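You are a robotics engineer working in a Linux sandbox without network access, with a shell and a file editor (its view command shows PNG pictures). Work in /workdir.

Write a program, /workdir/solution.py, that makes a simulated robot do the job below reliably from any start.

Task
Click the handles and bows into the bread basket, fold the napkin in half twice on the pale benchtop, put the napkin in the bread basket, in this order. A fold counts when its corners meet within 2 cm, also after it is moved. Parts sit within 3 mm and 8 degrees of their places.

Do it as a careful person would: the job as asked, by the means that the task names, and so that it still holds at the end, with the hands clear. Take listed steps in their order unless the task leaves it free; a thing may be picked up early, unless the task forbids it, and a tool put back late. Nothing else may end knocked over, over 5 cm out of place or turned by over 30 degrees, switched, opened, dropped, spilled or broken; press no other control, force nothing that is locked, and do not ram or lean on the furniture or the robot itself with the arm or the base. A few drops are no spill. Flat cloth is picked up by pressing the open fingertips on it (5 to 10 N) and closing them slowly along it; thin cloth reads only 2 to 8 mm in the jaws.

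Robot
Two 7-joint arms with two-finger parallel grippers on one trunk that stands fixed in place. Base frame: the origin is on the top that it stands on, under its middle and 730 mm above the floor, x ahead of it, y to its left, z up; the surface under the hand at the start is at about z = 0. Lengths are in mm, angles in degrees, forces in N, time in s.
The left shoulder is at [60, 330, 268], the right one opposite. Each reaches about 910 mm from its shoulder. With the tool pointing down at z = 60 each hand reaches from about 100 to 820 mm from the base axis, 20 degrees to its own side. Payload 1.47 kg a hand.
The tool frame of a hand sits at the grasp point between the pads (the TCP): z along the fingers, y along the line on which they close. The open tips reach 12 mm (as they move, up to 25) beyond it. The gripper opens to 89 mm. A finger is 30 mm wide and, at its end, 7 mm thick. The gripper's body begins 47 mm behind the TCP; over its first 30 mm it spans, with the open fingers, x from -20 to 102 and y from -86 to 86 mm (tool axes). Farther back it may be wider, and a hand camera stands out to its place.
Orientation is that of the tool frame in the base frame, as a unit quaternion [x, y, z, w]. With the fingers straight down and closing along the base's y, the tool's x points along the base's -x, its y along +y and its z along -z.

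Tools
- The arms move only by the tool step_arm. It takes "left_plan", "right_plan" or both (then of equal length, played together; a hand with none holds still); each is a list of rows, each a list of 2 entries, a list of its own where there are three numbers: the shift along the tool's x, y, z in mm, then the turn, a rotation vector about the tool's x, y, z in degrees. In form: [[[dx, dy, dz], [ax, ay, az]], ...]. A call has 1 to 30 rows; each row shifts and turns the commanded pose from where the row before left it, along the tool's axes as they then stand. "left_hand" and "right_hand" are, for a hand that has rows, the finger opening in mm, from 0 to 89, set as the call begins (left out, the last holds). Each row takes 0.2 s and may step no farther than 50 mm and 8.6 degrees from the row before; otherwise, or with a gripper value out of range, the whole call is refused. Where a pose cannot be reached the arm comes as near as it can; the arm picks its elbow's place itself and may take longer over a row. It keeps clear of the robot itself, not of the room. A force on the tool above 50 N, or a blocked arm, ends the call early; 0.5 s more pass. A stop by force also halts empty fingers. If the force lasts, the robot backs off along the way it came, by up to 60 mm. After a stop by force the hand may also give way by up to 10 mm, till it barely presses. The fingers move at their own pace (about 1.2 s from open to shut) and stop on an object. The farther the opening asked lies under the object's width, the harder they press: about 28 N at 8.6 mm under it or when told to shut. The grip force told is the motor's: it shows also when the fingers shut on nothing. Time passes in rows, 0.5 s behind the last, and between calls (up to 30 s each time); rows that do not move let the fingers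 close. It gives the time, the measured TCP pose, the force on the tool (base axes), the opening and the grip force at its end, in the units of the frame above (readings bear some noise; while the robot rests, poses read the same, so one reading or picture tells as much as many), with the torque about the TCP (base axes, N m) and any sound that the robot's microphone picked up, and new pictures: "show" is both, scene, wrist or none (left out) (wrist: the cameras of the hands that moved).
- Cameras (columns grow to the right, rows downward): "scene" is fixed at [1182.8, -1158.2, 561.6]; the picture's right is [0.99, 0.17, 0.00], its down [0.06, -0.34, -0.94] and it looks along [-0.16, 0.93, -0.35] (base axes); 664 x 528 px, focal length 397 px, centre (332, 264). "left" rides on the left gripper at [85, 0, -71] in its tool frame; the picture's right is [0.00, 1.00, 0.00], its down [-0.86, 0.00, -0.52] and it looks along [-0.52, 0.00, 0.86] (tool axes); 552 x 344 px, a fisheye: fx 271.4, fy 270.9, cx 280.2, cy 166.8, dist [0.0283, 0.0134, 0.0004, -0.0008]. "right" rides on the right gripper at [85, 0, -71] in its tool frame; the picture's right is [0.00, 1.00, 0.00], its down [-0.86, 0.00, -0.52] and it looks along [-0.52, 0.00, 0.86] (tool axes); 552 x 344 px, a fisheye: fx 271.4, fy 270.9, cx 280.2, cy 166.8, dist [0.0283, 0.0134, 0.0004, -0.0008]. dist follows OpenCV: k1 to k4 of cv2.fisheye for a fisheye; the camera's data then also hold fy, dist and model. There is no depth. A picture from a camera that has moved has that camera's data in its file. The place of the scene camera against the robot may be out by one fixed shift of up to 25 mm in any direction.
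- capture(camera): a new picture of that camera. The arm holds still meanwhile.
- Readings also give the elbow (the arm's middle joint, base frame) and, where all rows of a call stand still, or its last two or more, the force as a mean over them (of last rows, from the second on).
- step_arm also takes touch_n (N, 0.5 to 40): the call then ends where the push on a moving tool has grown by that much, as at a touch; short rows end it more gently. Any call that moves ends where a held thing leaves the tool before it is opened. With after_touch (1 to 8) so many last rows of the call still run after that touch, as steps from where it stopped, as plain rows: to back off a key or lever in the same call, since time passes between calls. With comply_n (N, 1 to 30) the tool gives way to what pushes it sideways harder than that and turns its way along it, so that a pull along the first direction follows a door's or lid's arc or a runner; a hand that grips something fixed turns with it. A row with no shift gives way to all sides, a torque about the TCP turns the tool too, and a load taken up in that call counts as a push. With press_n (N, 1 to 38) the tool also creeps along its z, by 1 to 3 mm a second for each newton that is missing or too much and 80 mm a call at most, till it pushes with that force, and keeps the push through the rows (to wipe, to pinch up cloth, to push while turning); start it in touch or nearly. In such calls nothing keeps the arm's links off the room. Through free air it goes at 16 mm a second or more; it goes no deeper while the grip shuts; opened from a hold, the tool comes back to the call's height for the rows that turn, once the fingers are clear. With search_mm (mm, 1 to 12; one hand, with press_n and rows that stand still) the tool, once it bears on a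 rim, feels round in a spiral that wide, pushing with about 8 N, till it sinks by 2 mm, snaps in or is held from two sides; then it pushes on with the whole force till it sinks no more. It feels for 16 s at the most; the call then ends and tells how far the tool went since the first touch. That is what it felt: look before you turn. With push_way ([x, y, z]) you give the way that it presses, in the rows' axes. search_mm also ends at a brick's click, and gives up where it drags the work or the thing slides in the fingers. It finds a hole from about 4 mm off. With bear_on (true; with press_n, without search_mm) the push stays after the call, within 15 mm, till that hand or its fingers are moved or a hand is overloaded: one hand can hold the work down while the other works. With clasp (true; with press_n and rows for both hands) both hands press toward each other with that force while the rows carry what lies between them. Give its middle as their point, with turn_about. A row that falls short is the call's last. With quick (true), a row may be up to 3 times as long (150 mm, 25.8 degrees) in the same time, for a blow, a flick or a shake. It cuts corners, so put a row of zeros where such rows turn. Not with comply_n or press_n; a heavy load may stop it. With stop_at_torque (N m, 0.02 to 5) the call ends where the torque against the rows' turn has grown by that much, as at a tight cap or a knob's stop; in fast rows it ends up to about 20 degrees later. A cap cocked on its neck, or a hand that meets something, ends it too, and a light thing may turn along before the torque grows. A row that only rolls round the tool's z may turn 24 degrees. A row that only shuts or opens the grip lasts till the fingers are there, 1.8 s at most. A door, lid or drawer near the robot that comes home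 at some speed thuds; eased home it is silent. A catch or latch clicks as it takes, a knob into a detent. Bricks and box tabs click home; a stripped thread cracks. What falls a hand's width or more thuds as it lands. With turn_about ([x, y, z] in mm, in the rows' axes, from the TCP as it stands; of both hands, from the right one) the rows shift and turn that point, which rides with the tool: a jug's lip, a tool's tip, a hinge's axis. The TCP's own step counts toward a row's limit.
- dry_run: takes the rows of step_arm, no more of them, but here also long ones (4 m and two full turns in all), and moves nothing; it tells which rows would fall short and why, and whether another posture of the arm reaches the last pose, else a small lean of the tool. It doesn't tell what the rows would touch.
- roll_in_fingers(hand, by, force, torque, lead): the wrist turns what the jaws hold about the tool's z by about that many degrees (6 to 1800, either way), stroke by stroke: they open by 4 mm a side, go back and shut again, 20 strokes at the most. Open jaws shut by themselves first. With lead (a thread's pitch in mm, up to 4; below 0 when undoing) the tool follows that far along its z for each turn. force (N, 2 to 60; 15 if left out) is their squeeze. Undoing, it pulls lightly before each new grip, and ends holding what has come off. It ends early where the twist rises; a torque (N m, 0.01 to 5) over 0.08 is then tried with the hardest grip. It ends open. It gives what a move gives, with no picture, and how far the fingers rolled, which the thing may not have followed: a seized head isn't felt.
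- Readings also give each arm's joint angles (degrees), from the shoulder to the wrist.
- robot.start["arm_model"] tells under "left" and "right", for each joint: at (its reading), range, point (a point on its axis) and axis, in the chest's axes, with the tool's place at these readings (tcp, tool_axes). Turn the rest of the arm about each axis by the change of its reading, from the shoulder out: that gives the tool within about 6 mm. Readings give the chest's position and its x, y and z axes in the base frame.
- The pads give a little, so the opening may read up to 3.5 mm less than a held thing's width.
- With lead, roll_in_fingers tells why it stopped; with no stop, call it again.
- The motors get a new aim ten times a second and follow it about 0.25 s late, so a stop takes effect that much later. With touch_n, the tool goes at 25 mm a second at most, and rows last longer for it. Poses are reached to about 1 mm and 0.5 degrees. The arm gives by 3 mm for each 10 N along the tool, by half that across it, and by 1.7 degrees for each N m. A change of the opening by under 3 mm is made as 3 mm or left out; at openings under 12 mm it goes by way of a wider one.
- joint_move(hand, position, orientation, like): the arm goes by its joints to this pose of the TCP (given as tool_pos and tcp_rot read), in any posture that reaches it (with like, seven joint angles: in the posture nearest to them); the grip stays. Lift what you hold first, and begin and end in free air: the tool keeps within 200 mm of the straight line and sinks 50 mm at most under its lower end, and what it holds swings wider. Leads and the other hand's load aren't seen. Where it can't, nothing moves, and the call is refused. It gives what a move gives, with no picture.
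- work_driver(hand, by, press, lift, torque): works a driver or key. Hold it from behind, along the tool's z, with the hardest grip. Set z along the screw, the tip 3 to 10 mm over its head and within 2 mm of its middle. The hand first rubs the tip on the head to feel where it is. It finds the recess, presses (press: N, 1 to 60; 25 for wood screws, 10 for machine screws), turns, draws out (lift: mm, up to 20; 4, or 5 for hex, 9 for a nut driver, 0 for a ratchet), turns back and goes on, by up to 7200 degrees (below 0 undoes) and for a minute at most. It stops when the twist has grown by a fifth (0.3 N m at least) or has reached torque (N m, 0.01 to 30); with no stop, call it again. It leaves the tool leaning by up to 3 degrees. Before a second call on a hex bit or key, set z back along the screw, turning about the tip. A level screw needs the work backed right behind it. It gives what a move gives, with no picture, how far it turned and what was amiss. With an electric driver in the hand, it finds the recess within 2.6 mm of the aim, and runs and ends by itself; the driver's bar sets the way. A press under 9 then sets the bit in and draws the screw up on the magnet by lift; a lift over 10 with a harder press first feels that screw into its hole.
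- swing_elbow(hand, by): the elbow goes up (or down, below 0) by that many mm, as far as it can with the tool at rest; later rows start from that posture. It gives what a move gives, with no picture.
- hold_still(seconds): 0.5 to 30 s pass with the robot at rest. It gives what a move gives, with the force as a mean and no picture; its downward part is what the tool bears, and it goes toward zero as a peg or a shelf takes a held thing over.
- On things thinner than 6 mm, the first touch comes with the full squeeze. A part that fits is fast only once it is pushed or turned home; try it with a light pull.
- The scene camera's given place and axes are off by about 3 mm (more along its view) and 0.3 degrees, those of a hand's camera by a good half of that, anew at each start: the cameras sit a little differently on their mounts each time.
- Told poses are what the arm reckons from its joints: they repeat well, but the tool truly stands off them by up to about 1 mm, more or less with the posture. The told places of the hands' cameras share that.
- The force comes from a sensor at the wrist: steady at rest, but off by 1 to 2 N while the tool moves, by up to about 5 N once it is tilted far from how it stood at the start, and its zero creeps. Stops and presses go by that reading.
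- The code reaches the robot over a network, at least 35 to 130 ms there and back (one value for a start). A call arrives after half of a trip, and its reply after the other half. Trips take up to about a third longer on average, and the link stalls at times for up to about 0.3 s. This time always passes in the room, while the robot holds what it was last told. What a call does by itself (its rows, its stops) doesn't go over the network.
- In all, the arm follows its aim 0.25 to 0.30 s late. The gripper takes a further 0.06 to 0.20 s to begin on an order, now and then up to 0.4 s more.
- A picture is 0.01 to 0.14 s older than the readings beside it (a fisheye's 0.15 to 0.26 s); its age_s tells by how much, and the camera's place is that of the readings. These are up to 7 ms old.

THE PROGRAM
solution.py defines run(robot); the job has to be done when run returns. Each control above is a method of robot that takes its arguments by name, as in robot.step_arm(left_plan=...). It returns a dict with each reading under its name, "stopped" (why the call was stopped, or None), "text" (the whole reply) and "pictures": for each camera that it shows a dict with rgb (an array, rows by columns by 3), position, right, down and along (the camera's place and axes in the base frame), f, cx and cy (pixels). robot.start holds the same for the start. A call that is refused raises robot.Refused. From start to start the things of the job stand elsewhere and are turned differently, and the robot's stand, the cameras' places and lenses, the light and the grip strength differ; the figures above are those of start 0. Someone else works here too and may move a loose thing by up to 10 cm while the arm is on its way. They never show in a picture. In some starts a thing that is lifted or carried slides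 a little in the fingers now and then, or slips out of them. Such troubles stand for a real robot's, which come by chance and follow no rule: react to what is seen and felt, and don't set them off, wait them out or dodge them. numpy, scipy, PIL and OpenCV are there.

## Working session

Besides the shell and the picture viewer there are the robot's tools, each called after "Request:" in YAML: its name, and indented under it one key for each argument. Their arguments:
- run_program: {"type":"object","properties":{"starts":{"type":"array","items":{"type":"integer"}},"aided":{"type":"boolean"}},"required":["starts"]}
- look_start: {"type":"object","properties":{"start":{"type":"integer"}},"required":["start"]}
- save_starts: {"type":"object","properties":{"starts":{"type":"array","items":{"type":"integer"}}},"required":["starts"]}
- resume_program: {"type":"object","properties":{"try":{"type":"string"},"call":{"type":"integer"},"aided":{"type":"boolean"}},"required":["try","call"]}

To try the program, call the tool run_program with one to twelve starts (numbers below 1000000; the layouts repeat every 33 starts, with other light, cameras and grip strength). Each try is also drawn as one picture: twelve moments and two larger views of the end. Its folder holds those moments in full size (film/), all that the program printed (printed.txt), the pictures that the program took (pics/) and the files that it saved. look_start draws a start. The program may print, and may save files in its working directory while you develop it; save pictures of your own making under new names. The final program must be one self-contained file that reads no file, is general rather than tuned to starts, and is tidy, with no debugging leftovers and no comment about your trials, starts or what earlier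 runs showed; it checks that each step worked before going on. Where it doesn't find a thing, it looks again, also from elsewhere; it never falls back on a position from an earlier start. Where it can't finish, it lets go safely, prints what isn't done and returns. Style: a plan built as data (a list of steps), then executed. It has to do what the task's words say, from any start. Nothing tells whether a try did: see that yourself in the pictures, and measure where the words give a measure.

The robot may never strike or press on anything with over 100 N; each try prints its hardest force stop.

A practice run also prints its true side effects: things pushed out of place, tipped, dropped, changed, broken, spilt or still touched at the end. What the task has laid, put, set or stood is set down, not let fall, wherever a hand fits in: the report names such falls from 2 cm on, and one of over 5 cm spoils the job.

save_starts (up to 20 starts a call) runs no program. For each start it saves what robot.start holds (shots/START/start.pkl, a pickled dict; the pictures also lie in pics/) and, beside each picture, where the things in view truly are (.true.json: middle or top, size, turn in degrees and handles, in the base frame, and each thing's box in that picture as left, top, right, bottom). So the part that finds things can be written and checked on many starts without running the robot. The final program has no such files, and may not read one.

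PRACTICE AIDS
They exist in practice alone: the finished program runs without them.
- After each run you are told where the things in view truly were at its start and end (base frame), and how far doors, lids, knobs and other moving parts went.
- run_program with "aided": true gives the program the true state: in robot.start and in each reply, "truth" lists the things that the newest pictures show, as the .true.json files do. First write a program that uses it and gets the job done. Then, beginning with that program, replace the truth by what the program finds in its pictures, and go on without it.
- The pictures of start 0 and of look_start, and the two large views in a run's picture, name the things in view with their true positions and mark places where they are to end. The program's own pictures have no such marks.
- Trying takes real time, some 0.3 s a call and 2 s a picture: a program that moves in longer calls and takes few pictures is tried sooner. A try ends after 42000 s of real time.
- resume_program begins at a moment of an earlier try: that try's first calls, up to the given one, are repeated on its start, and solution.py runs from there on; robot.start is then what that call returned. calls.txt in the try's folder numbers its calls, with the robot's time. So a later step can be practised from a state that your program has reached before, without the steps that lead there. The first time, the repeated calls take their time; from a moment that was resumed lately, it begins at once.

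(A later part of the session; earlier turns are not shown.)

```bash
cd /workdir; cat src/c_arm.py
```

```text
# ---------------------------------------------------------------- arms

STILL = [[0, 0, 0], [0, 0, 0]]
WIDE = 89                 # the full opening
WRIST = 247               # from the TCP back to the wrist's last bend
TRAVEL_Z = 190            # height of the TCP above which nothing on the bench is in the way
LOW_TRAVEL_Z = 150        # the same where the arm can't get that high
BENCH_DEPTH = 800
WALL_GAP = 90             # what joints keep from the wall behind the bench
SIGHT = 18                # how far the middle of a hand's clear view leans from the fingers' way
PARK_YAW = {"left": -15, "right": 200}      # from the bench's length
POST = np.array([[0, 0, 30, 55], [0, 0, 100, 55]] + [[-0.27 * z, 0, 100 + z, 45] for z in range(75, 500, 75)])
HAND = np.array([[0, 0, -110, 42], [0, 45, -65, 25], [0, -45, -65, 25], [78, 0, -80, 38], [0, 0, 0, 25]])


def between(*poses):
    """The poses with others put in between, so that no step is long."""
    steps = [poses[0]]
    for a, b in zip(poses, poses[1:]):
        spin = turn_of(a.R.T @ b.R)
        count = int(max(norm(b.p - a.p) / 130, norm(spin) / 50)) + 1
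        steps += [Pose(a.p + (b.p - a.p) * i / count, a.R @ turn(spin * i / count)) for i in range(1, count)] + [b]
    return steps


def gap(balls, others):
    """The least room between two sets of balls, given as rows of x, y, z and radius."""
    return (norm(balls[:, None, :3] - others[:, :3]) - balls[:, None, 3] - others[:, 3]).min()


def tip_depth(opening):
    """How far the fingertips reach beyond the TCP."""
    return float(np.interp(opening, [0, 15, 30, 45, 55, 70, 89], [24.6, 25.4, 25, 23.7, 22.1, 18.9, 12.6]))


def hand_points(opening):
    """Points on the hand's outside in the tool frame, from the fingertips back to the camera."""
    half, tip = opening / 2, tip_depth(opening)
    outline = [(15, half + 7, tip), (15, half + 8, tip - 12), (15, half + 15, tip - 28), (15, half + 22, tip - 44),
               (15, half + 32, tip - 58), (20, 56 + opening / 3, -47), (20, 25, -47), (20, 56 + opening / 3, -80)]
    fingers = [(x * a, y * b, z) for x, y, z in outline for a in (-1, 0, 1) for b in (-1, 1)]
    return np.array(fingers + [(x, y, z) for x in (45, 65, 85, 102) for y in (-22, 0, 22) for z in (-47, -90)])


class Box(NamedTuple):
    pose: Pose
    half: tuple

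    def distance(self, points):
        beyond = np.abs(self.pose.to_own(points)) - self.half
        return norm(np.maximum(beyond, 0)) + np.minimum(beyond.max(-1), 0)


def room(pose, opening, boxes):
    """How far the hand keeps from some boxes."""
    points = pose.to_base(hand_points(opening))
    return min((box.distance(points).min() for box in boxes), default=np.inf)


class Arm:
    """The readings and the kinematics of one arm."""

    def __init__(self, rig, name, model, chest):
        self.rig, self.name, self.side = rig, name, 1 if name == "left" else -1
        self.parked = self.stays = False      # stays: it holds something where it is while the other arm works
        self.rest, self.limits = np.radians(model["at"]), np.radians(model["range"])
        self.points, self.axes = chest.to_base(model["point"]), unit(model["axis"]) @ chest.R.T
        self.tool = chest.carrying(Pose(model["tcp"], Rotation.from_matrix(np.transpose(model["tool_axes"])).as_matrix()))
        self.base, self.sense = at_height(self.points[0], 0), np.sign(self.axes[0, 2])

    def read(self, what):
        return self.rig.reply[f"{self.name}_{what}"]

    @property
    def pose(self):
        return Pose(np.array(self.read("tool_pos")), Rotation.from_quat(self.read("tcp_rot")).as_matrix())

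    @property
    def opening(self):
        return self.read("opening")

    @property
    def joints(self):
        return np.radians(self.read("joint angles"))

    @property
    def force(self):
        return np.array(self.rig.reply.get(f"{self.name}_mean force") or self.read("ft_force"))

    def chain(self, q):
        """The tool's pose and the joints' points and axes at these joint angles (radians)."""
        R, t, points, axes = np.eye(3), np.zeros(3), np.empty((7, 3)), np.empty((7, 3))
        for i, vector in enumerate(self.axes * (q - self.rest)[:, None]):
            points[i], axes[i] = R @ self.points[i] + t, R @ self.axes[i]
            R = R @ cv2.Rodrigues(vector)[0]
            t = points[i] - R @ self.points[i]
        return Pose(t, R).carrying(self.tool), points, axes

    def balls(self, q):
        """Balls that stand for the arm, from its foot to its hand."""
        tool, points, _ = self.chain(q)
        shoulder, elbow, wrist = points[1], points[3], points[4]
        centres = [self.base + 40 * UP, self.base + 150 * UP, shoulder, (shoulder + elbow) / 2, elbow,
                   (2 * elbow + wrist) / 3, (elbow + 2 * wrist) / 3, wrist, points[6], *tool.to_base(HAND[:, :3])]
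        return np.c_[centres, [78, 78, 100, 125, 110, 55, 55, 55, 55, *HAND[:, 3]]]

    def solve(self, pose, q):
        """The joint angles that lead from q to a pose; None where it is out of reach that way."""
        low, high = self.limits[:, 0] + 0.1, self.limits[:, 1] - 0.1
        low[3] = 0.6
        for _ in range(20):
            tool, points, axes = self.chain(q)
            error = np.r_[pose.p - tool.p, 200 * cv2.Rodrigues(pose.R @ tool.R.T)[0].ravel()]
            if np.abs(error).max() < 1:
                return q
            ease = np.array([1, 1, 0.3, 1, 1, 1, 1])
            for _ in range(2):
                J = np.vstack([np.cross(axes, tool.p - points).T, 200 * axes.T]) * ease
                step = ease * (J.T @ np.linalg.solve(J @ J.T + 100 * np.eye(6), error))
                ease = ease * ~((q <= low) & (step < 0) | (q >= high) & (step > 0))
            q = np.clip(q + step / max(1, np.abs(step).max() / 0.6), low, high)
        return None

    def seeds(self, pose):
        """Rough postures for a pose, elbow up: the wrist as usual and, close by, turned over."""
        wrist = pose.p - WRIST * pose.R[:, 2] - self.base
        roll = heading(wrist) - heading(pose.R[:, 1]) - 90
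        yield np.radians([self.sense * heading(wrist), 5, 0, 105, 0, 65, self.sense * wrap(roll)])
        for side in (1, -1) if norm(wrist[:2]) < 300 else ():
            yield np.radians([self.sense * heading(wrist), -20, 0, 150, 160 * side, -50,
                              self.sense * wrap(roll + 180) + 15 * side])

    def posture(self, *poses):
        """The strain of going through these poses in the easiest posture, and the joint angles at each."""
        best = np.inf, None
        for q in self.seeds(poses[0]):
            path, stops = [], []
            for pose in between(*poses):
                q = self.solve(pose, q)
                if q is None or not self.rig.is_clear(self, q):
                    break
                path.append(q)
                stops += [q] * any(pose is given for given in poses)
            else:
                d = np.abs(np.degrees(path))
                strain = (((d[:, 3] - 100) / 52) ** 4 + (d[:, 2] / 50) ** 2 + (d[:, 4] / 100) ** 2
                          + (np.maximum(0, 35 - d[:, 5]) / 15) ** 2 + (d[:, 6] / 135) ** 4).max()
                if strain < best[0]:
                    best = strain, stops
        return best

    def strain(self, *poses):
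        return self.posture(*poses)[0]

    def above(self, *poses):
        """The pose in free air from which the hand comes down to these poses."""
        first = poses[0]
        over = first.lifted_to(max(first.p[2], TRAVEL_Z))
        return over if np.isfinite(self.strain(over, *poses)) else first.lifted_to(max(first.p[2], LOW_TRAVEL_Z))

    def easiest(self, p, yaw):
        """The pose at a place with the tips leant outward or inward as far as eases the arm."""
        across = np.cross(unit(at_height(p, 0) - self.base), UP)
        poses = {lean: Pose(p, turn(lean * across) @ pointing(yaw)) for lean in (0, 14, 28, 42, -14, -28)}
        return poses[min(poses, key=lambda lean: self.strain(poses[lean]) + (lean / 25) ** 2)]


class Rig:
    """Moves the two arms and keeps the newest readings."""

    def __init__(self, robot):
        self.robot, self.reply, self.bench = robot, robot.start, None
        chest = Pose(np.array(robot.start["chest position"]), np.transpose(robot.start["chest axes"]))
        self.arms = [Arm(self, name, robot.start["arm_model"][name], chest) for name in ("left", "right")]

    def other(self, arm):
        return self.arms[1 - self.arms.index(arm)]

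    def call(self, control, **args):
        try:
            self.reply = getattr(self.robot, control)(**args)
        except self.robot.Refused as refusal:
            raise Setback(f"{control} was refused: {refusal}") from None
        return self.reply

    def is_clear(self, arm, q):
        """Whether a posture keeps off the wall, the arms' feet and the post between them."""
        balls = arm.balls(q)
        if self.bench is not None and self.bench.to_own(balls[4:, :3])[:, 1].max() > BENCH_DEPTH - WALL_GAP:
            return False
        other = self.other(arm)
        if other.stays and gap(balls[2:], other.balls(other.joints)[2:]) < 10:
            return False
        foot = balls[:3] + np.r_[other.base - arm.base, 0]
        return gap(balls[4:], np.vstack([POST, foot])) > 0 and gap(balls[7:], balls[:3] - [0, 0, 0, 10]) > 0

    def strain(self, paths):
        """The strain of taking one arm or both along their poses, in step."""
        total, shapes = 0, []
        for arm, poses in paths.items():
            strain, stops = arm.posture(*poses)
            if stops is None:
                return np.inf
            total += strain
            shapes.append([arm.balls(q) for q in stops])
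        least = min(map(gap, *shapes)) if len(shapes) == 2 else np.inf
        return total + (max(0, 25 - least) / 15) ** 2 if least > -5 else np.inf

    def rows(self, paths, stride, swing):
        """The rows that take each arm along its poses, all arms in step."""
        plans = {arm: [] for arm in paths}
        now = {arm: arm.pose for arm in paths}
        for goals in zip(*paths.values()):
            legs = {arm: (goal.p - now[arm].p, turn_of(now[arm].R.T @ goal.R)) for arm, goal in zip(paths, goals)}
            count = max(int(max(norm(shift) / stride, norm(spin) / swing)) + 1 for shift, spin in legs.values())
            for (arm, (shift, spin)), goal in zip(legs.items(), goals):
                for i in range(count):
                    own = shift @ now[arm].R @ turn(spin * i / count)
                    plans[arm].append([(own / count).tolist(), (spin / count).tolist()])
                now[arm] = goal
        return plans

    def play(self, plans, opening=None, **options):
        """Runs rows; tells why they were stopped, if they were."""
        for first in range(0, max(map(len, plans.values())), 30):
            args = {f"{arm.name}_plan": rows[first:first + 30] for arm, rows in plans.items()}
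            if opening is not None:
                args.update({f"{arm.name}_hand": float(opening) for arm in plans})
            for arm in plans:
                arm.parked = False
            if self.call("step_arm", **args, **options)["stopped"]:
                break
        return self.reply["stopped"]

    def glide_all(self, paths, stride=35, swing=8, **options):
        plans = self.rows(paths, stride, swing)
        return self.play({arm: rows + [STILL] for arm, rows in plans.items()}, **options)

    def glide(self, arm, *poses, **options):
        return self.glide_all({arm: poses}, **options)

    def reach(self, arm, *poses, **options):
        """Glides through free air and makes sure that the tool arrives."""
        stopped = self.glide(arm, *poses, **options)
        if not stopped and norm(arm.pose.p - poses[-1].p) > 1.2:
            stopped = self.glide(arm, poses[-1])
        if stopped or norm(arm.pose.p - poses[-1].p) > 5:
            raise Setback(f"the {arm.name} hand did not get to its place: {stopped or 'out of reach'}")

    def wait(self, arm, rows=1, **options):
        return self.play({arm: [STILL] * rows}, **options)

    def can_glide(self, paths):
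        plans = self.rows(paths, 4000, 360)
        text = self.robot.dry_run(**{f"{arm.name}_plan": rows for arm, rows in plans.items()})["text"]
        return "fall short" not in text

    def rise(self, arm):
        """Takes the hand straight up, clear of all that stands on the bench."""
        if arm.pose.p[2] < LOW_TRAVEL_Z - 5:
            self.glide(arm, arm.above(arm.pose))

    def swing_to(self, arm, pose, *onward):
        """Goes by the joints to a pose in free air, in a posture that suits the onward poses too."""
        stops = arm.posture(pose, *onward)[1]
        if stops is None:
            raise Setback(f"the {arm.name} hand can't reach {pose.p.round()}")
        self.rise(arm)
        other = self.other(arm)
        if min(gap(arm.balls(q)[2:], other.balls(other.joints)[2:]) for q in np.linspace(arm.joints, stops[0], 12)[1:]) < -10:
            raise Setback(f"the {other.name} arm is in the way")
        arm.parked = False
        self.call("joint_move", hand=arm.name, position=pose.p.tolist(),
                  orientation=Rotation.from_matrix(pose.R).as_quat().tolist(), like=np.degrees(stops[0]).tolist())
        if self.reply["stopped"] or norm(arm.pose.p - pose.p) > 10:
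            raise Setback(f"the {arm.name} arm was held up: {self.reply['stopped']}")

    def park(self, arm):
        """Swings the arm out along the bench, away from the work."""
        if not arm.parked and not arm.stays:
            yaw = heading(self.bench.R[:, 0]) + PARK_YAW[arm.name]
            self.swing_to(arm, Pose(arm.base + 590 * way(yaw) + 280 * UP, pointing(yaw + 180)))
            arm.parked = True

    def travel(self, arm, *poses, alone=True):
        """Brings the hand over the first of some poses, at a height where it touches nothing."""
        if alone:
            self.park(self.other(arm))
        self.swing_to(arm, arm.above(*poses), *poses)

    def try_travel(self, arm, *poses, onward=()):
        """Travels, if the arm can and then also gets through the poses; tells whether it did."""
        try:
            self.park(self.other(arm))
            stays, self.other(arm).stays = self.other(arm).stays, False
            try:
                self.swing_to(arm, arm.above(*poses), *poses, *onward)
            finally:
                self.other(arm).stays = stays
        except Setback:
            return False
        return self.can_glide({arm: poses})

    def travel_all(self, paths):
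        """Brings one hand or both over the first of their poses."""
        waiting = sorted(paths, key=lambda arm: arm.parked)
        self.travel(waiting[0], *paths[waiting[0]])
        for arm in waiting[1:]:
            self.travel(arm, *paths[arm], alone=False)

    def see(self, arm):
        return View(self.robot.capture(camera=arm.name)["pictures"][arm.name], arm.opening)

    def look(self, target, distance, shifts=(0,), arms=None, yaws=range(0, 360, 30), slants=(0, 15, 30)):
        """Views of a target from the easiest pose, with the camera shifted sideways by each of some amounts."""
        options = []
        for arm, yaw, slant in itertools.product(arms or self.arms, yaws, slants):
            R = pointing(yaw, slant - SIGHT)
            eye = target + distance * (np.cos(np.radians(slant)) * UP - np.sin(np.radians(slant)) * way(yaw))
            poses = [Pose(eye - R @ CAMERA_AT + shift * R[:, 1], R) for shift in shifts]
            moving = 0.3 * (arm.parked and not self.other(arm).parked) + norm(turn_of(arm.pose.R.T @ R)) / 600
            options.append((arm.strain(*poses) + abs(slant - slants[0]) / 25 + moving, arm, poses))
        for cost, arm, poses in sorted(options, key=lambda option: option[0])[:6]:
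            if np.isfinite(cost):
                try:
                    self.travel(arm, *poses)
                    views = []
                    for pose in poses:
                        self.reach(arm, pose, opening=0)
                        views.append(self.see(arm))
                    return views
                except Setback:
                    continue
        raise Setback(f"no hand can look at {target.round()}")
```

```bash
cd /workdir; cat src/d_view.py src/x_steps.py; cat dev/dbg.py dev/ts.py
```

```text
# ---------------------------------------------------------------- pictures

CAMERA_AT = np.array([85.0, 0.0, -71.0])    # a hand's camera in its tool frame
# The edge of the hand in its own picture, in focal lengths: across when shut, across when wide open, down.
HAND_IN_VIEW = np.array([[0.085, 0.27, 0.06], [0.135, 0.33, 0.17], [0.23, 0.42, 0.3], [0.38, 0.56, 0.45],
                         [0.66, 0.9, 0.56], [0.7, 0.95, 0.8]])


class View:
    """A hand camera's picture with its place."""

    def __init__(self, picture, opening):
        self.rgb = picture["rgb"].astype(np.float32)
        self.eye = Pose(np.array(picture["position"], float),
                        np.transpose([picture["right"], picture["down"], picture["along"]]))
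        self.focal = np.array([picture["f"], picture.get("fy", picture["f"])])
        self.centre = np.array([picture["cx"], picture["cy"]])
        self.dist = picture["dist"]
        shut, wide, down = HAND_IN_VIEW.T
        edge = np.c_[shut + (wide - shut) * opening / WIDE, down]
        hand = np.vstack([edge, edge[::-1] * [-1, 1]]) * self.focal + self.centre
        self.free = cv2.fillPoly(np.ones(self.rgb.shape[:2], np.float32), [hand.astype(np.int32)], 0)

    def spread(self, angle):
        return 1 + sum(k * angle ** (2 * i + 2) for i, k in enumerate(self.dist))

    def pixels(self, points):
        own = self.eye.to_own(points)
        off = norm(own[..., :2]) + 1e-9
        angle = np.arctan2(off, own[..., 2])
        return self.centre + self.focal * own[..., :2] * (angle * self.spread(angle) / off)[..., None]

    def rays(self, pixels):
        flat = (np.asarray(pixels, float) - self.centre) / self.focal
        off = angle = norm(flat) + 1e-9
        for _ in range(6):
            angle = off / self.spread(angle)
        own = np.concatenate([flat * (np.sin(angle) / off)[..., None], np.cos(angle)[..., None]], -1)
        return own @ self.eye.R.T

    def on_level(self, pixels, z):
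        rays = self.rays(pixels)
        return self.eye.p + rays * ((z - self.eye.p[2]) / np.minimum(rays[..., 2:], -1e-3))

    def sample(self, points, image=None):
        """The picture's values at a grid of points; zero outside it."""
        at = self.pixels(points).astype(np.float32)
        return cv2.remap(self.rgb if image is None else image, at[..., 0], at[..., 1], cv2.INTER_LINEAR)


class Plan:
    """A level grid of points, for redrawing views as seen from straight above."""

    def __init__(self, frame, size, cell):
        self.frame, self.cell = frame, cell
        self.half = np.array(size) / 2
        x, y = np.meshgrid(*(np.arange(-h, h + cell / 2, cell) for h in self.half))
        self.points = frame.to_base(np.dstack([x, y, 0 * x]))

    def place(self, column_row):
        flat = np.asarray(column_row, float) * self.cell - self.half
        return self.frame.to_base(np.concatenate([flat, 0 * flat[..., :1]], -1))

    def index(self, points):
        return (self.frame.to_own(points)[..., :2] + self.half) / self.cell

    def disc(self, radius):
        size = 2 * round(radius / self.cell) + 1
        return cv2.getStructuringElement(cv2.MORPH_ELLIPSE, (size, size))

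    def grow(self, mask, radius):
        change = cv2.dilate if radius > 0 else cv2.erode
        return change(mask.astype(np.uint8), self.disc(abs(radius))) > 0

    def draw(self, views):
        """Each point's colour from the view that is nearest to it, and where any view shows it."""
        rgb, best = np.zeros(self.points.shape, np.float32), np.full(self.points.shape[:2], np.inf)
        for view in views:
            far = np.where(view.sample(self.points, view.free) > 0.99, norm(self.points - view.eye.p), np.inf)
            rgb[far < best] = view.sample(self.points)[far < best]
            best = np.minimum(best, far)
        return rgb, np.isfinite(best)


def log_ratio(rgb, over, under):
    return np.log((rgb[..., over] + 6) / (rgb[..., under] + 6))


def blur(image, sigma):
    return cv2.GaussianBlur(np.asarray(image, np.float32), (0, 0), sigma)


def largest(mask):
    labels, count = ndimage.label(mask)
    return labels == 1 + np.argmax(np.bincount(labels.ravel(), minlength=2)[1:]) if count else mask


# ---------------------------------------------------------------- the plan

class Step(NamedTuple):
    goal: str
    work: Callable        # does the step
    check: Callable       # looks at the result and raises Setback if it isn't right
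    recover: Callable     # frees the hands after a setback
    back: int = 0         # how many steps to go back after a setback
    tries: int = 4


def napkin_steps(napkin):
    yaw, half = napkin.scene.yaw, NAPKIN / 2
    return [
        Step("spread the napkin", napkin.spread, napkin.check_spread, napkin.put_down, tries=6),
        Step("fold the napkin in half", napkin.fold_once, lambda: napkin.check_shape(NAPKIN, half, yaw), napkin.put_down, 1),
        Step("fold it in half again", napkin.fold_again, lambda: napkin.check_shape(half, half, yaw), napkin.put_down, 2),
        Step("lay it in the basket", napkin.put_in_basket, napkin.check_in_basket, napkin.put_down, 3),
    ]


def execute(plan):
    """Works through the steps; gives those that remain undone."""
    index, setbacks = 0, [0] * len(plan)
    while index < len(plan):
        step = plan[index]
        try:
            step.work()
            step.check()
            print(f"done: {step.goal}")
            index += 1
        except Setback as setback:
            print(f"setback ({step.goal}): {setback}")
            with contextlib.suppress(Setback):
                step.recover()
            setbacks[index] += 1
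            if setbacks[index] >= step.tries:
                break
            index -= step.back
    return plan[index:]


# ---- dev helpers
import pickle, time
np.set_printoptions(precision=1,suppress=True,linewidth=170)
def extra(l):
    return [x[:200] for x in l['text'].split('\n') if not x.startswith(('left_','right_','t:','chest')) and 'joints allow' not in x and 'stops so far' not in x]
def say(arm,tag=''):
    l=arm.rig.reply
    print(tag,arm.name[0],'t',l['t'],'p',arm.pose.p,'F',arm.force,'o',arm.opening,'g',arm.read('gripper_force'),extra(l) or '')
def true_bench(truth):
    t=[t for t in truth if t['name']=='pale benchtop'][0]
    f=level(t['top'],t['yaw']); return level(f.to_base([0,-400,0]),t['yaw'])
def find(truth,name): return [t for t in truth if t['name']==name]
def true_basket(truth):
    t=[t for t in truth if t['name']=='bread basket' and 'centre' in t][0]
    return level(at_height(t['centre'],0),t['yaw'])
def nap(rig,cam='scene',tag='',quiet=False):
    for c in [cam,'scene','right','left']:
        T=rig.robot.capture(camera=c)['truth']; t=find(T,'napkin')
        if t: break
    t=t[0]; c=np.array(t['own_corners'])
    if not quiet: print('  NAP',tag,rig.bench.to_own(c).round().astype(int).tolist(),'open',t['lies_open'],'top',t['top_z'],'sides',norm(c-np.roll(c,-1,0)).round().astype(int).tolist())
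    return c
def lookdown(rig,target,h=430,arms=None,alone=True):
    best=None
    for arm in arms or rig.arms:
        for y in range(0,360,30):
            R=pointing(y,-31); c=np.array([target[0],target[1],h])+way(y)*h*0.25
            P=Pose(c-R@[85,0,-71],R); s=arm.strain(P)
            if best is None or s<best[0]: best=(s,arm,P)
    rig.travel(best[1],best[2],alone=alone); return best[1]
MODEL={'left': {'at': [27.25, 6.54, 11.41, 88.71, -1.3, 84.89, -141.3], 'range': [[-175.0, 175.0], [-116.0, 118.0], [-175.0, 175.0], [-3.0, 181.0], [-175.0, 175.0], [-95.0, 178.0], [-175.0, 175.0]], 'point': [[60.0, 330.0, 0.0], [60.0, 330.0, 0.0], [89.7, 314.7, 291.1], [130.4, 282.1, 285.3], [403.1, 65.8, 331.9], [403.1, 65.8, 331.9], [462.4, 18.3, 234.9]], 'axis': [[0.0, 0.0, -1.0], [0.4579, 0.889, 0.0], [-0.1012, 0.0521, -0.9935], [0.6235, 0.7815, -0.0225], [-0.7773, 0.6227, 0.0892], [0.6252, 0.7804, 0.0], [0.0001, -0.0001, 1.0]], 'slides': [False, False, False, False, False, False, False], 'tcp': [462.4, 18.3, 85.1], 'tool_axes': [[-1.0, 0.0, 0.0001], [0.0, 1.0, 0.0001], [-0.0001, 0.0001, -1.0]]}, 'right': {'at': [-62.59, -25.86, 42.03, 118.72, 17.11, 81.45, 153.72], 'range': [[-175.0, 175.0], [-116.0, 118.0], [-175.0, 175.0], [-3.0, 181.0], [-175.0, 175.0], [-95.0, 178.0], [-175.0, 175.0]], 'point': [[60.0, -330.0, 0.0], [60.0, -330.0, 0.0], [1.2, -216.5, 263.7], [48.5, -231.5, 280.7], [372.5, -365.2, 303.2], [372.5, -365.2, 303.2], [440.7, -398.8, 206.2]], 'axis': [[0.0, 0.0, 1.0], [0.8878, 0.4603, 0.0], [-0.2008, 0.3873, 0.8998], [0.3821, 0.8767, -0.2921], [0.8876, -0.4362, -0.1482], [0.4409, 0.8975, -0.0011], [0.0, -0.0012, -1.0]], 'slides': [False, False, False, False, False, False, False], 'tcp': [440.7, -399.0, 56.4], 'tool_axes': [[-1.0, -0.0021, 0.0], [-0.0021, 1.0,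 -0.0012], [0.0, -0.0012, -1.0]]}}
def resumed(robot,bench=None):
    robot.start.setdefault('arm_model',MODEL)
    if 'left_tool_pos' not in robot.start:
        r=robot.hold_still(seconds=0.5); r.pop('pictures',None); robot.start.update(r)
    rig=Rig(robot)
    T=sum([robot.capture(camera=c)['truth'] for c in ('scene','left','right')],[]) if bench is None else None
    rig.bench=true_bench(T) if bench is None else level(level(bench[:2]+[0],bench[2]).to_base([0,-400,0]),bench[2])
    return rig
LOG=[]
def hook(rig):
    cap=rig.robot.capture
    def see(arm):
        r=cap(camera=arm.name); rig.truth=r.get('truth'); rig.pic=r['pictures'][arm.name]; return View(rig.pic)
    rig.see=see
def keep(rig,tag,**kw):
    LOG.append(dict(tag=tag,pic=rig.pic,truth=rig.truth,t=rig.reply['t'],bench=tuple(rig.bench),**kw)); pickle.dump(LOG,open('log.pkl','wb'))
def tc(rig,tag=None):
    t=find(rig.truth,'napkin')[0]; c=np.array(t['own_corners'])
    if tag: print('  NAP',tag,rig.bench.to_own(c).round().astype(int).tolist(),t['lies_open'],'top',t['top_z'],'sides',norm(c-np.roll(c,-1,0)).round().astype(int).tolist())
    return c
_call=Rig.call; QUIET=False
def _loud(self,control,**a):
    r=_call(self,control,**a)
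    if r['stopped'] and not (a.get('touch_n') and 'as was asked' in str(r['stopped'])) and not (QUIET and 'left the tool' in r['stopped']): print('   !!',control,r['t'],r['stopped'][:150])
    return r
Rig.call=_loud
def guarded(fn):
    def run(robot):
        try: fn(robot)
        except Exception as e:
            import traceback; print('EXC',repr(e)[:200],[(f.name,f.lineno) for f in traceback.extract_tb(e.__traceback__)[1:]])
    return run
def cs(rig,tag,cam='left'):
    for c in (cam,'scene'):
        r=rig.robot.capture(camera=c); t=find(r['truth'],'napkin')
        if t: break
    c=rig.bench.to_own(np.array(t[0]['own_corners']))
    print(f'  {tag:8s}',str(c.round().astype(int).tolist()).replace(' ',''),'tips',[str(rig.bench.to_own(a.pose.to_base([0,0,25])).round().astype(int).tolist()).replace(' ','')+f'o{a.opening}' for a in rig.arms if not a.parked])
    return c
class TrueScene:
    def __init__(self,rig,T,handles=False):
        self.rig=rig; self.basket=true_basket(T); b=find(T,'handle board'); self.board=level(at_height(b[0]['centre'],0),b[0]['yaw']) if b else rig.bench.carrying(level([-320,160,0],0))
        self.napkin_at=np.array(find(T,'napkin')[0]['centre'],float) if find(T,'napkin') else rig.bench.to_base([0,330,0]); self.yaw=heading(rig.bench.R[:,0]); self.area=rig.bench
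        k=self.basket
        self.boxes=[Box(self.board.lifted_to(11),(130,60,11))]+[Box(k.carrying(level(turn([0,0,a])@[117.5,0,23],a)),(7.5,125,23)) for a in(0,90,180,270)]
        self.boxes+=[Box(k.carrying(level([x,0,73],0)),(7,47,28)) for x in(-117.5,117.5)]+[Box(k.carrying(level([0,117.5,54],0)),(95,11,9))]
    def basket_gap(self,p): return np.abs(self.basket.to_own(p)[...,:2]).max(-1)-125
def fullstart(robot):
    rig=Rig(robot); T=robot.start['truth']; rig.bench=true_bench(T); import sys; sys.stdout=open('log.txt','w',buffering=1)
    cap=robot.capture
    def see(arm):
        r=cap(camera=arm.name); rig.truth=r.get('truth'); rig.pic=r['pictures'][arm.name]; keep(rig,'v',o=arm.opening); return View(rig.pic,arm.opening)
    rig.see=see
    return rig,TrueScene(rig,T)
def which(rig,p):
    if not find(rig.truth,"napkin"): return "?"
    c=tc(rig); d=apart(c,p); return f'c{d.argmin()}:{d.min():.0f}'
def rescene(robot,bench=(559,36,135)):
    robot.start.setdefault('arm_model',MODEL); r=robot.hold_still(seconds=0.5); r.pop('pictures',None); robot.start.update(r)
    rig=Rig(robot); B=rig.bench=level([*bench[:2],0],bench[2]); k=B.to_base([310,215,23])
    T=[dict(name='bread basket',centre=k,yaw=bench[2])]; cap=robot.capture
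    def see(arm):
        r=cap(camera=arm.name); rig.truth=r.get('truth'); rig.pic=r['pictures'][arm.name]; keep(rig,'v',o=arm.opening); return View(rig.pic,arm.opening)
    rig.see=see
    return rig,TrueScene(rig,T)
def c4(rig,tag,cam='right'):
    for c in (cam,'scene'):
        r=rig.robot.capture(camera=c); t=find(r['truth'],'napkin')
        if t: break
    c=rig.bench.to_own(np.array(t[0]['own_corners'])); d=norm(c[:,None]-c)
    print(f'  {tag:8s}',str(c.round().astype(int).tolist()).replace(' ',''),'max %.0f'%d.max(),[a.opening for a in rig.arms if not a.parked])
    return c
```

```bash
cd /workdir; cat src/m_napkin.py
```

```text
# ---------------------------------------------------------------- handling the napkin

NARROW_PINCH = 32         # takes the top layer
WIDE_PINCH = 58           # takes all layers
PLEAT = 1.3, 13           # what the jaws read on a proper pleat, at least and at most
EMPTY = 0.6               # jaws that read less hold nothing
INSET = 16                # of a pinch at a corner: from one hem ...
LIP = 25                  # ... and from the hem that its ridge runs along
HEM_AT = 35               # how far from the bench's edge the front hem comes to lie
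# Ways of the hands, as depths from the bench's edge and heights. Drawn over the edge, a hem can't tuck under.
LAYING_OUT = [(130, 300), (70, 380), (-25, 350), (-25, 265), (90, 225), (240, 125), (287, 50)]
DRAWN_OUT = (323, 38)
FOLDING = [(90, 200), (-25, 195), (-25, 132), (45, 118), (155, 48), (180, 36)]
OVER_THE_RIM = [(-160, 215), (-160, 150), (-90, 135), (-10, 105), (35, 55), (52, 40)]     # from the basket's middle


class Pinch(NamedTuple):
    p: np.ndarray
    ridge: float          # heading of the pleat, with the bulk of the cloth to its left; it forms best along the weave
    width: float = NARROW_PINCH
    side: int = 0         # the side of the hand that it is meant for, if any

    def poses(self):
        return [Pose(at_height(self.p, tip_depth(self.width)), pointing(self.ridge + flip)) for flip in (0, 180)]


def corner_pinch(corner, side):
    """The pinch at a corner with its ridge along the left (1) or the right (-1) hem."""
    along, inward = corner.inward + 45 * side, corner.inward - 45 * side
    return Pinch(corner.p + INSET * way(along) + LIP * way(inward), inward - 90, side=side)


def tilted(pose, vector):
    """The pose turned about the shut fingertips."""
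    tip = pose.to_base([0, 0, tip_depth(0)])
    return Pose(tip + turn(vector) @ (pose.p - tip), turn(vector) @ pose.R)


class Hold(NamedTuple):
    """How the napkin hangs between both hands."""
    facings: dict         # of the hands' cameras, from the bench's length
    span: float
    frame: Pose           # the hands keep to either side of its y axis


class NapkinWork:
    """Spreads the napkin, folds it twice and lays it in the basket."""

    def __init__(self, scene):
        self.scene, self.rig = scene, scene.rig
        self.left, self.right = self.rig.arms
        self.cloth = self.hems = None

    # ---- looking

    def look(self, distance=430, shifts=(-110, 0, 110), arms=None):
        """Finds the napkin as it lies now; gives the views."""
        for farther in (0, 40, 90):
            target = at_height(self.scene.napkin_at, 0)
            views = self.rig.look(target, distance + farther, shifts, arms)
            self.cloth = Cloth(views, level(target, self.scene.yaw))
            self.scene.napkin_at = self.cloth.middle
            if self.cloth.whole or arms:
                break
        return views

    def inner_rim(self, holder):
        """Pinches on that rim of the trailing napkin which faces the free hand."""
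        held = holder.pose.p
        self.look(380, (-50, 50), [self.rig.other(holder)])
        rim, trailing = self.cloth.outline, heading(self.cloth.middle - held)
        for length in (225, 250, 195):
            ring = rim[np.abs(apart(rim, held) - length) < 6]
            if len(ring):
                yield self.cloth.pinch_near(min(ring, key=lambda p: holder.side * wrap(heading(p - held) - trailing)))

    def hem_end(self, holder):
        """The pinch at the far end of the hem that runs straight from the holding hand."""
        held = holder.pose.p
        target = at_height(held, 0) - self.scene.area.R @ [50 * holder.side, NAPKIN - 60, 0]
        views = self.rig.look(target, 380, (-80, 0, 80), [self.rig.other(holder)])
        for corner in agreeing(views, level(target, self.scene.yaw), (440, 440)):
            off = wrap(heading(held - corner.p) - corner.inward)
            if 235 < apart(corner.p, held) < 305 and abs(off + 45 * holder.side) < 25:
                yield corner_pinch(corner, -holder.side)

    # ---- pinching

    def pinch(self, arm, pose, width):
        """Presses the open fingertips on the cloth and shuts them."""
        rig = self.rig
        for wider in (0, 8, 16):
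            rig.reach(arm, pose.shifted(40 * UP), opening=width + wider)
            rig.glide(arm, pose.shifted(-8 * UP), stride=5, touch_n=4)
            rig.wait(arm, 3, press_n=8)
            rig.wait(arm, 2, opening=0, press_n=8)
            rig.glide(arm, arm.pose.shifted(8 * UP))
            if PLEAT[0] <= arm.opening < PLEAT[1]:
                return
            self.let_go([arm], width, rise=20)
        raise Setback("the fingers did not get hold of the napkin")

    def carry(self, paths, stride=22, **options):
        stopped = self.rig.glide_all(paths, stride=stride, **options)
        if min(arm.opening for arm in paths) < EMPTY:
            raise Setback("the napkin has left the fingers")
        if stopped and "touch_n" not in options:
            raise Setback(f"the napkin could not be carried: {stopped}")

    def let_go(self, arms, opening=34, rise=70, **options):
        for _ in range(3):
            self.rig.play({arm: [STILL] * 2 for arm in arms}, opening=opening, **options)
            if min(arm.opening for arm in arms) > opening - 6:
                break
            self.rig.glide_all({arm: [arm.pose.shifted(8 * UP)] for arm in arms})
        self.rig.glide_all({arm: [arm.pose.shifted(rise * UP)] for arm in arms}, stride=20)

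    def holding(self):
        return [arm for arm in self.rig.arms if EMPTY < arm.opening < 15]

    def put_down(self):
        """Lays whatever hangs from the fingers on the bench and lets go."""
        area = self.scene.area
        self.left.stays = self.right.stays = False
        holding = self.holding()
        if holding and max(arm.pose.p[2] for arm in holding) > 75:
            if len(holding) == 1:
                self.rig.park(self.rig.other(holding[0]))
            middle = np.mean([arm.pose.p for arm in holding], 0)
            shift = at_height(area.to_base([0, 230, 0]) - middle, 0)
            self.rig.glide_all({arm: [arm.pose.lifted_to(max(middle[2], 240)), arm.pose.shifted(shift / 2).lifted_to(220),
                                      arm.pose.shifted(shift).lifted_to(50)] for arm in holding}, stride=22)
            self.scene.napkin_at = area.to_base([0, 160, 0])
        if holding:
            self.let_go(holding)

    def fits(self, poses, opening, margin=5):
        return all(room(pose, opening, self.scene.boxes) > margin for pose in poses)

    # ---- with one hand

    def take_single(self, pinches, route):
        """Takes the napkin at the handiest of some pinches, given with their costs; route yields ways on, with theirs."""
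        def ways(pinch):
            for arm, pose in itertools.product(self.rig.arms, pinch.poses()):
                if pinch.side in (0, arm.side) and self.fits([pose], pinch.width) and np.isfinite(arm.strain(pose)):
                    yield from cheapest((cost + arm.strain(pose.lifted_to(LOW_TRAVEL_Z), pose, *onward), (arm, pinch, pose, onward))
                                        for cost, onward in route(arm, pinch, pose) if self.fits(between(pose, *onward), 30))[:1]

        for arm, pinch, pose, onward in best_first(pinches, ways):
            if self.rig.try_travel(arm, pose, *onward):
                self.pinch(arm, pose, pinch.width)
                return arm, onward
        raise Setback("no hand can take the napkin where it lies")

    def lane(self, holder, facing):
        """The line along which a hand is to lay a hem for the other hand to take up its end, and the cost of that."""
        area, options = self.scene.area, []
        for cost, aside in enumerate(holder.side * np.array([110, 70, 30])):
            grips = {holder: self.track(holder, facing + 90 * holder.side, aside, [DRAWN_OUT]),
                     self.rig.other(holder): Pinch(area.to_base([aside, HEM_AT + INSET, 0]), self.scene.yaw + 90).poses()}
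            ways = self.ways_abreast(grips, LAYING_OUT[::2], area, {holder: facing})
            options.append((min([12] + [way[0] for way in ways]) + cost, aside))
        return min(options)

    def trail(self, corners):
        """Lifts the napkin by a corner and trails it over the bench: the hem square to the pleat comes to lie straight."""
        area, cloth = self.scene.area, self.cloth
        pinches = [(150 * max(0, 0.98 - corner.score), corner_pinch(corner, side)) for corner in corners[:3] for side in (1, -1)]
        rim = cloth.outline[area.to_own(cloth.outline)[:, 1] > 10][::15]
        tips = rim[np.argsort(-apart(rim, cloth.middle))]
        pinches += [(25 + 2 * rank, cloth.pinch_near(p)) for rank, p in enumerate(tips[::max(1, len(tips) // 10)])]
        lanes = {(arm, facing): self.lane(arm, facing) for arm in self.rig.arms for facing in (0, 180)}

        def route(arm, pinch, pose):
            yaw = heading(-pose.R[:, 0])
            facing = round(yaw - pinch.ridge) % 360
            cost, aside = lanes[arm, facing]
            top = min((area.to_base([aside - across * arm.side, 70, 400]) for across in (170, 130, 90)),
                      key=lambda p: arm.strain(arm.easiest(p, heading(arm.base - p))) // 3)
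            later = self.track(arm, facing + 90 * arm.side, aside, LAYING_OUT[::2]) + self.track(arm, facing, aside, LAYING_OUT[:1])
            for more, slant in enumerate((150, 130, 110)):
                short = wrap(self.scene.yaw + slant * arm.side - pinch.ridge)
                for twist in (short, short - 360 * np.sign(short)):
                    rising = [arm.easiest(top, yaw + twist * part) for part in (0.1, 0.55, 1)]
                    end = self.track(arm, facing + slant * arm.side, aside, [DRAWN_OUT])
                    yield cost + more + (twist / 150) ** 2, [pose.lifted_to(150), *rising, *end, *later]

        arm, onward = self.take_single(pinches, route)
        self.carry({arm: onward[:5]}, stride=26)
        self.scene.napkin_at = (onward[3].p + onward[4].p) / 2
        facing = round(heading(-onward[-1].R[:, 0]) - self.scene.yaw) % 360
        return arm, facing, lanes[arm, facing][1]

    # ---- with both hands

    def track(self, arm, facing, aside, stops, frame=None):
        """A hand's poses through some depths and heights over the work area, leant to and fro as eases the arm."""
        frame, poses = frame or self.scene.area, []
        for depth, z in stops:
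            pose = frame.carrying(Pose(np.array([aside, depth, z]), pointing(facing)))
            leant = {lean: tilted(pose, lean * frame.R[:, 0]) for lean in (range(-45, 46, 15) if z > 40 else [0])}
            pose = leant[min(leant, key=lambda lean: arm.strain(leant[lean]) + (lean / 28) ** 2)]
            while not self.fits([pose], 36):
                pose = pose.shifted(8 * UP)
            poses.append(pose)
        return poses

    def abreast(self, hold, stops):
        return {arm: self.track(arm, hold.facings[arm], arm.side * hold.span / 2, stops, hold.frame) for arm in self.rig.arms}

    def ways_abreast(self, grips, stops, frame, facings):
        """Yields the costs, paths and holds with which both hands can go from some grips through some stops."""
        arms = self.rig.arms
        for poses in itertools.product(*(grips[arm] for arm in arms)):
            line, middle = poses[0].p - poses[1].p, (poses[0].p + poses[1].p) / 2
            twist, span = wrap(self.scene.yaw - heading(line)), norm(line[:2])
            if abs(twist) > 135 or not self.fits(poses, NARROW_PINCH):
                continue
            grip, halfway = dict(zip(arms, poses)), turn([0, 0, twist / 2])
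            centre = at_height((middle + frame.to_base([0, stops[0][0], 0])) / 2, 0)
            nearest = {arm: 90 * round(wrap(heading(-grip[arm].R[:, 0]) + twist - self.scene.yaw) / 90) for arm in arms}
            hold = Hold({**nearest, **facings}, span, frame)
            paths = self.abreast(hold, stops)
            for arm, pose in grip.items():
                paths[arm][:0] = pose, pose.lifted_to(LOW_TRAVEL_Z), Pose(centre + halfway @ at_height(pose.p - middle, 200), halfway @ pose.R)
            yield self.rig.strain(paths), paths, hold

    def take_pair(self, choices, stops, frame=None, facings=None):
        """Takes the napkin with both hands and lifts it. Each choice gives the free hands' pinches; facings is for a holding hand."""
        rig, facings, ways = self.rig, facings or {}, []
        for pinches in choices:
            grips = {arm: pinches[arm].poses() if arm in pinches else [arm.pose] for arm in rig.arms}
            self.left.stays = self.right.stays = False
            ways += [(*way, pinches) for way in self.ways_abreast(grips, stops, frame or self.scene.area, facings) if way[0] < 25]
        for _, paths, hold, pinches in cheapest(ways)[:6]:
            self.left.stays, self.right.stays = self.left in facings, self.right in facings
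            order = sorted(pinches, key=lambda arm: arm.parked)
            for arm in order:
                grip = paths[arm][0]
                if not any(rig.try_travel(arm, grip.shifted(aside * arm.side * way(self.scene.yaw)).lifted_to(110), grip,
                                          onward=paths[arm]) for aside in (0, 70, 140)):
                    break
                self.pinch(arm, grip, pinches[arm].width)
                arm.stays = True
            else:
                self.left.stays = self.right.stays = False
                self.carry({arm: path[1:4] for arm, path in paths.items()}, stride=20)
                return hold
            if arm is not order[0]:
                break
        raise Setback("the two hands do not get at the napkin")

    def hang(self, choices, frame=None, facings=None):
        """Hangs the napkin taut between both hands and draws it onto the bench."""
        hold = self.take_pair(choices, LAYING_OUT, frame, facings)
        self.carry(self.abreast(hold._replace(span=NAPKIN), LAYING_OUT[:1]), stride=5, touch_n=4)
        self.carry(self.abreast(hold._replace(span=apart(self.left.pose.p, self.right.pose.p) - 6), LAYING_OUT[1:]))
        self.scene.napkin_at = hold.frame.to_base([0, HEM_AT + NAPKIN / 2, 0])

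    # ---- steps

    def open_out(self, corners):
        """Takes a corner, lays one of its hems straight and hangs the napkin from that."""
        area = self.scene.area
        holder, facing, aside = self.trail(corners)
        helper, holder.stays = self.rig.other(holder), True
        lane = area.shifted((aside - 110 * holder.side) * area.R[:, 0])
        self.hang([{helper: pinch} for pinch in self.inner_rim(holder)], lane, {holder: facing + 90 * holder.side})
        self.let_go([helper], 45)
        self.carry({holder: self.track(holder, facing + 90 * holder.side, area.to_own(holder.pose.p)[0], [DRAWN_OUT])}, stride=15)
        holder.stays = True
        self.hang([{helper: pinch} for pinch in self.hem_end(holder)], area, {holder: facing})

    def spread(self):
        """Opens the napkin out, round after round, till a half of it lies flat."""
        for _ in range(4):
            corners = agreeing(self.look(), self.cloth.plan.frame)
            self.hems = [hem for hem in flat_halves(self.cloth, corners)]
            if self.hems:
                return
            ends = [{self.left: corner_pinch(a, side), self.right: corner_pinch(b, -side)}
                    for hem in straight_hems(self.cloth, corners) for side, (a, b) in ((1, hem), (-1, hem[::-1]))]
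            try:
                try:
                    self.hang(ends)
                except Setback:
                    if self.holding():
                        raise
                    self.open_out(corners)
            except Setback as setback:
                print(f"  while spreading: {setback}")
            self.put_down()

    def check_spread(self):
        if not self.hems:
            raise Setback("the napkin would not open out")

    def fold_once(self):
        """Lifts the napkin by the ends of a centre line, so that its halves fall together, and lays it on its side."""
        lines = [[Pinch(hem.to_base([side * (NAPKIN / 2 - 22), NAPKIN / 2, 0]), heading(hem.R[:, 0])) for side in (1, -1)]
                 for hem in self.hems]
        hold = self.take_pair([dict(zip(self.rig.arms, ends)) for line in lines for ends in (line, line[::-1])], FOLDING)
        self.lay(self.abreast(hold, FOLDING), 3)

    def fold_again(self):
        """The same with one hand, across the middle of the strip."""
        def route(arm, pinch, pose):
            for facing, (cost, aside) in itertools.product((0, 180), enumerate((30, -20, 80))):
                yield cost / 2, [pose.lifted_to(FOLDING[0][1])] + self.track(arm, facing, aside, FOLDING)

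        strip, _ = self.cloth.rectangle(self.scene.yaw)
        arm, onward = self.take_single([(0, Pinch(strip.p, heading(strip.R[:, 1]), WIDE_PINCH))], route)
        self.lay({arm: onward}, 4)

    def put_in_basket(self):
        """Takes the folded napkin by its last fold and draws it into the basket over the front rim."""
        square, size = self.cloth.rectangle(self.scene.yaw + 90)
        basket = self.scene.basket.carrying(level([0, 0, 0], 90))

        def route(arm, pinch, pose):
            R = turn([0, 0, wrap(heading(basket.R[:, 0]) - heading(square.R[:, 0]))]) @ pose.R
            yield 0, [pose.lifted_to(190)] + [Pose(basket.to_base([x, 0, z]) - 15 * R[:, 0], R) for x, z in OVER_THE_RIM]

        pinch = Pinch(square.to_base([size[0] / 2 - 27, 0, 0]), heading(square.R[:, 1]), WIDE_PINCH)
        arm, onward = self.take_single([(0, pinch)], route)
        self.lay({arm: onward}, 3)

    def lay(self, paths, pause):
        """Carries the hanging napkin along some paths, lets it come to rest after some of their poses, and lets go."""
        self.carry({arm: path[:pause] for arm, path in paths.items()}, stride=15)
        self.rig.play({arm: [STILL] * 3 for arm in paths})
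        self.carry({arm: path[pause:] for arm, path in paths.items()}, stride=15)
        self.scene.napkin_at = np.mean([arm.pose.p for arm in paths], 0) - 55 * way(self.scene.yaw + 90)
        self.let_go(list(paths))

    def check_shape(self, length, width, yaw):
        """Makes sure that the napkin lies as a full rectangle of this size."""
        self.look(330, (-60, 60))
        _, size = self.cloth.rectangle(yaw)
        if np.abs(size - 6 - [length, width]).max() > 15 or self.cloth.area < 0.9 * size.prod():
            raise Setback(f"the napkin measures {size.round()} and is not folded square")

    def check_in_basket(self):
        self.check_shape(NAPKIN / 2, NAPKIN / 2, heading(self.scene.basket.R[:, 0]))
        if self.scene.basket_gap(self.cloth.outline).max() > -10:
            raise Setback("the napkin is not well inside the basket")


def straight_hems(cloth, corners):
    """The left and the right corner, as seen from the bulk of the cloth, of each hem that lies straight."""
    for left, right in itertools.permutations(corners, 2):
        along = heading(left.p - right.p)
        if (left.parity != right.parity and abs(apart(left.p, right.p) - NAPKIN + 4) < 16 and min(left.score, right.score) > 0.93
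                and max(abs(wrap(left.inward - along - 135)), abs(wrap(right.inward - along - 45))) < 20
                and apart(np.linspace(left.p, right.p, 20)[:, None], cloth.outline).min(1).max() < 25):
            yield left, right


def flat_halves(cloth, corners):
    """The frames of those hems behind which a good half of the napkin lies flat and whole."""
    for left, right in straight_hems(cloth, corners):
        hem = level((left.p + right.p) / 2, heading(left.p - right.p))
        rim = hem.to_base([(side * NAPKIN / 2, depth, 0) for side in (1, -1) for depth in range(0, 220, 20)]
                          + [(x, 0, 0) for x in range(-120, 121, 40)])
        if cloth.area > 0.8 * NAPKIN ** 2 and apart(rim[:, None], cloth.outline).min(1).max() < 18:
            yield hem
```

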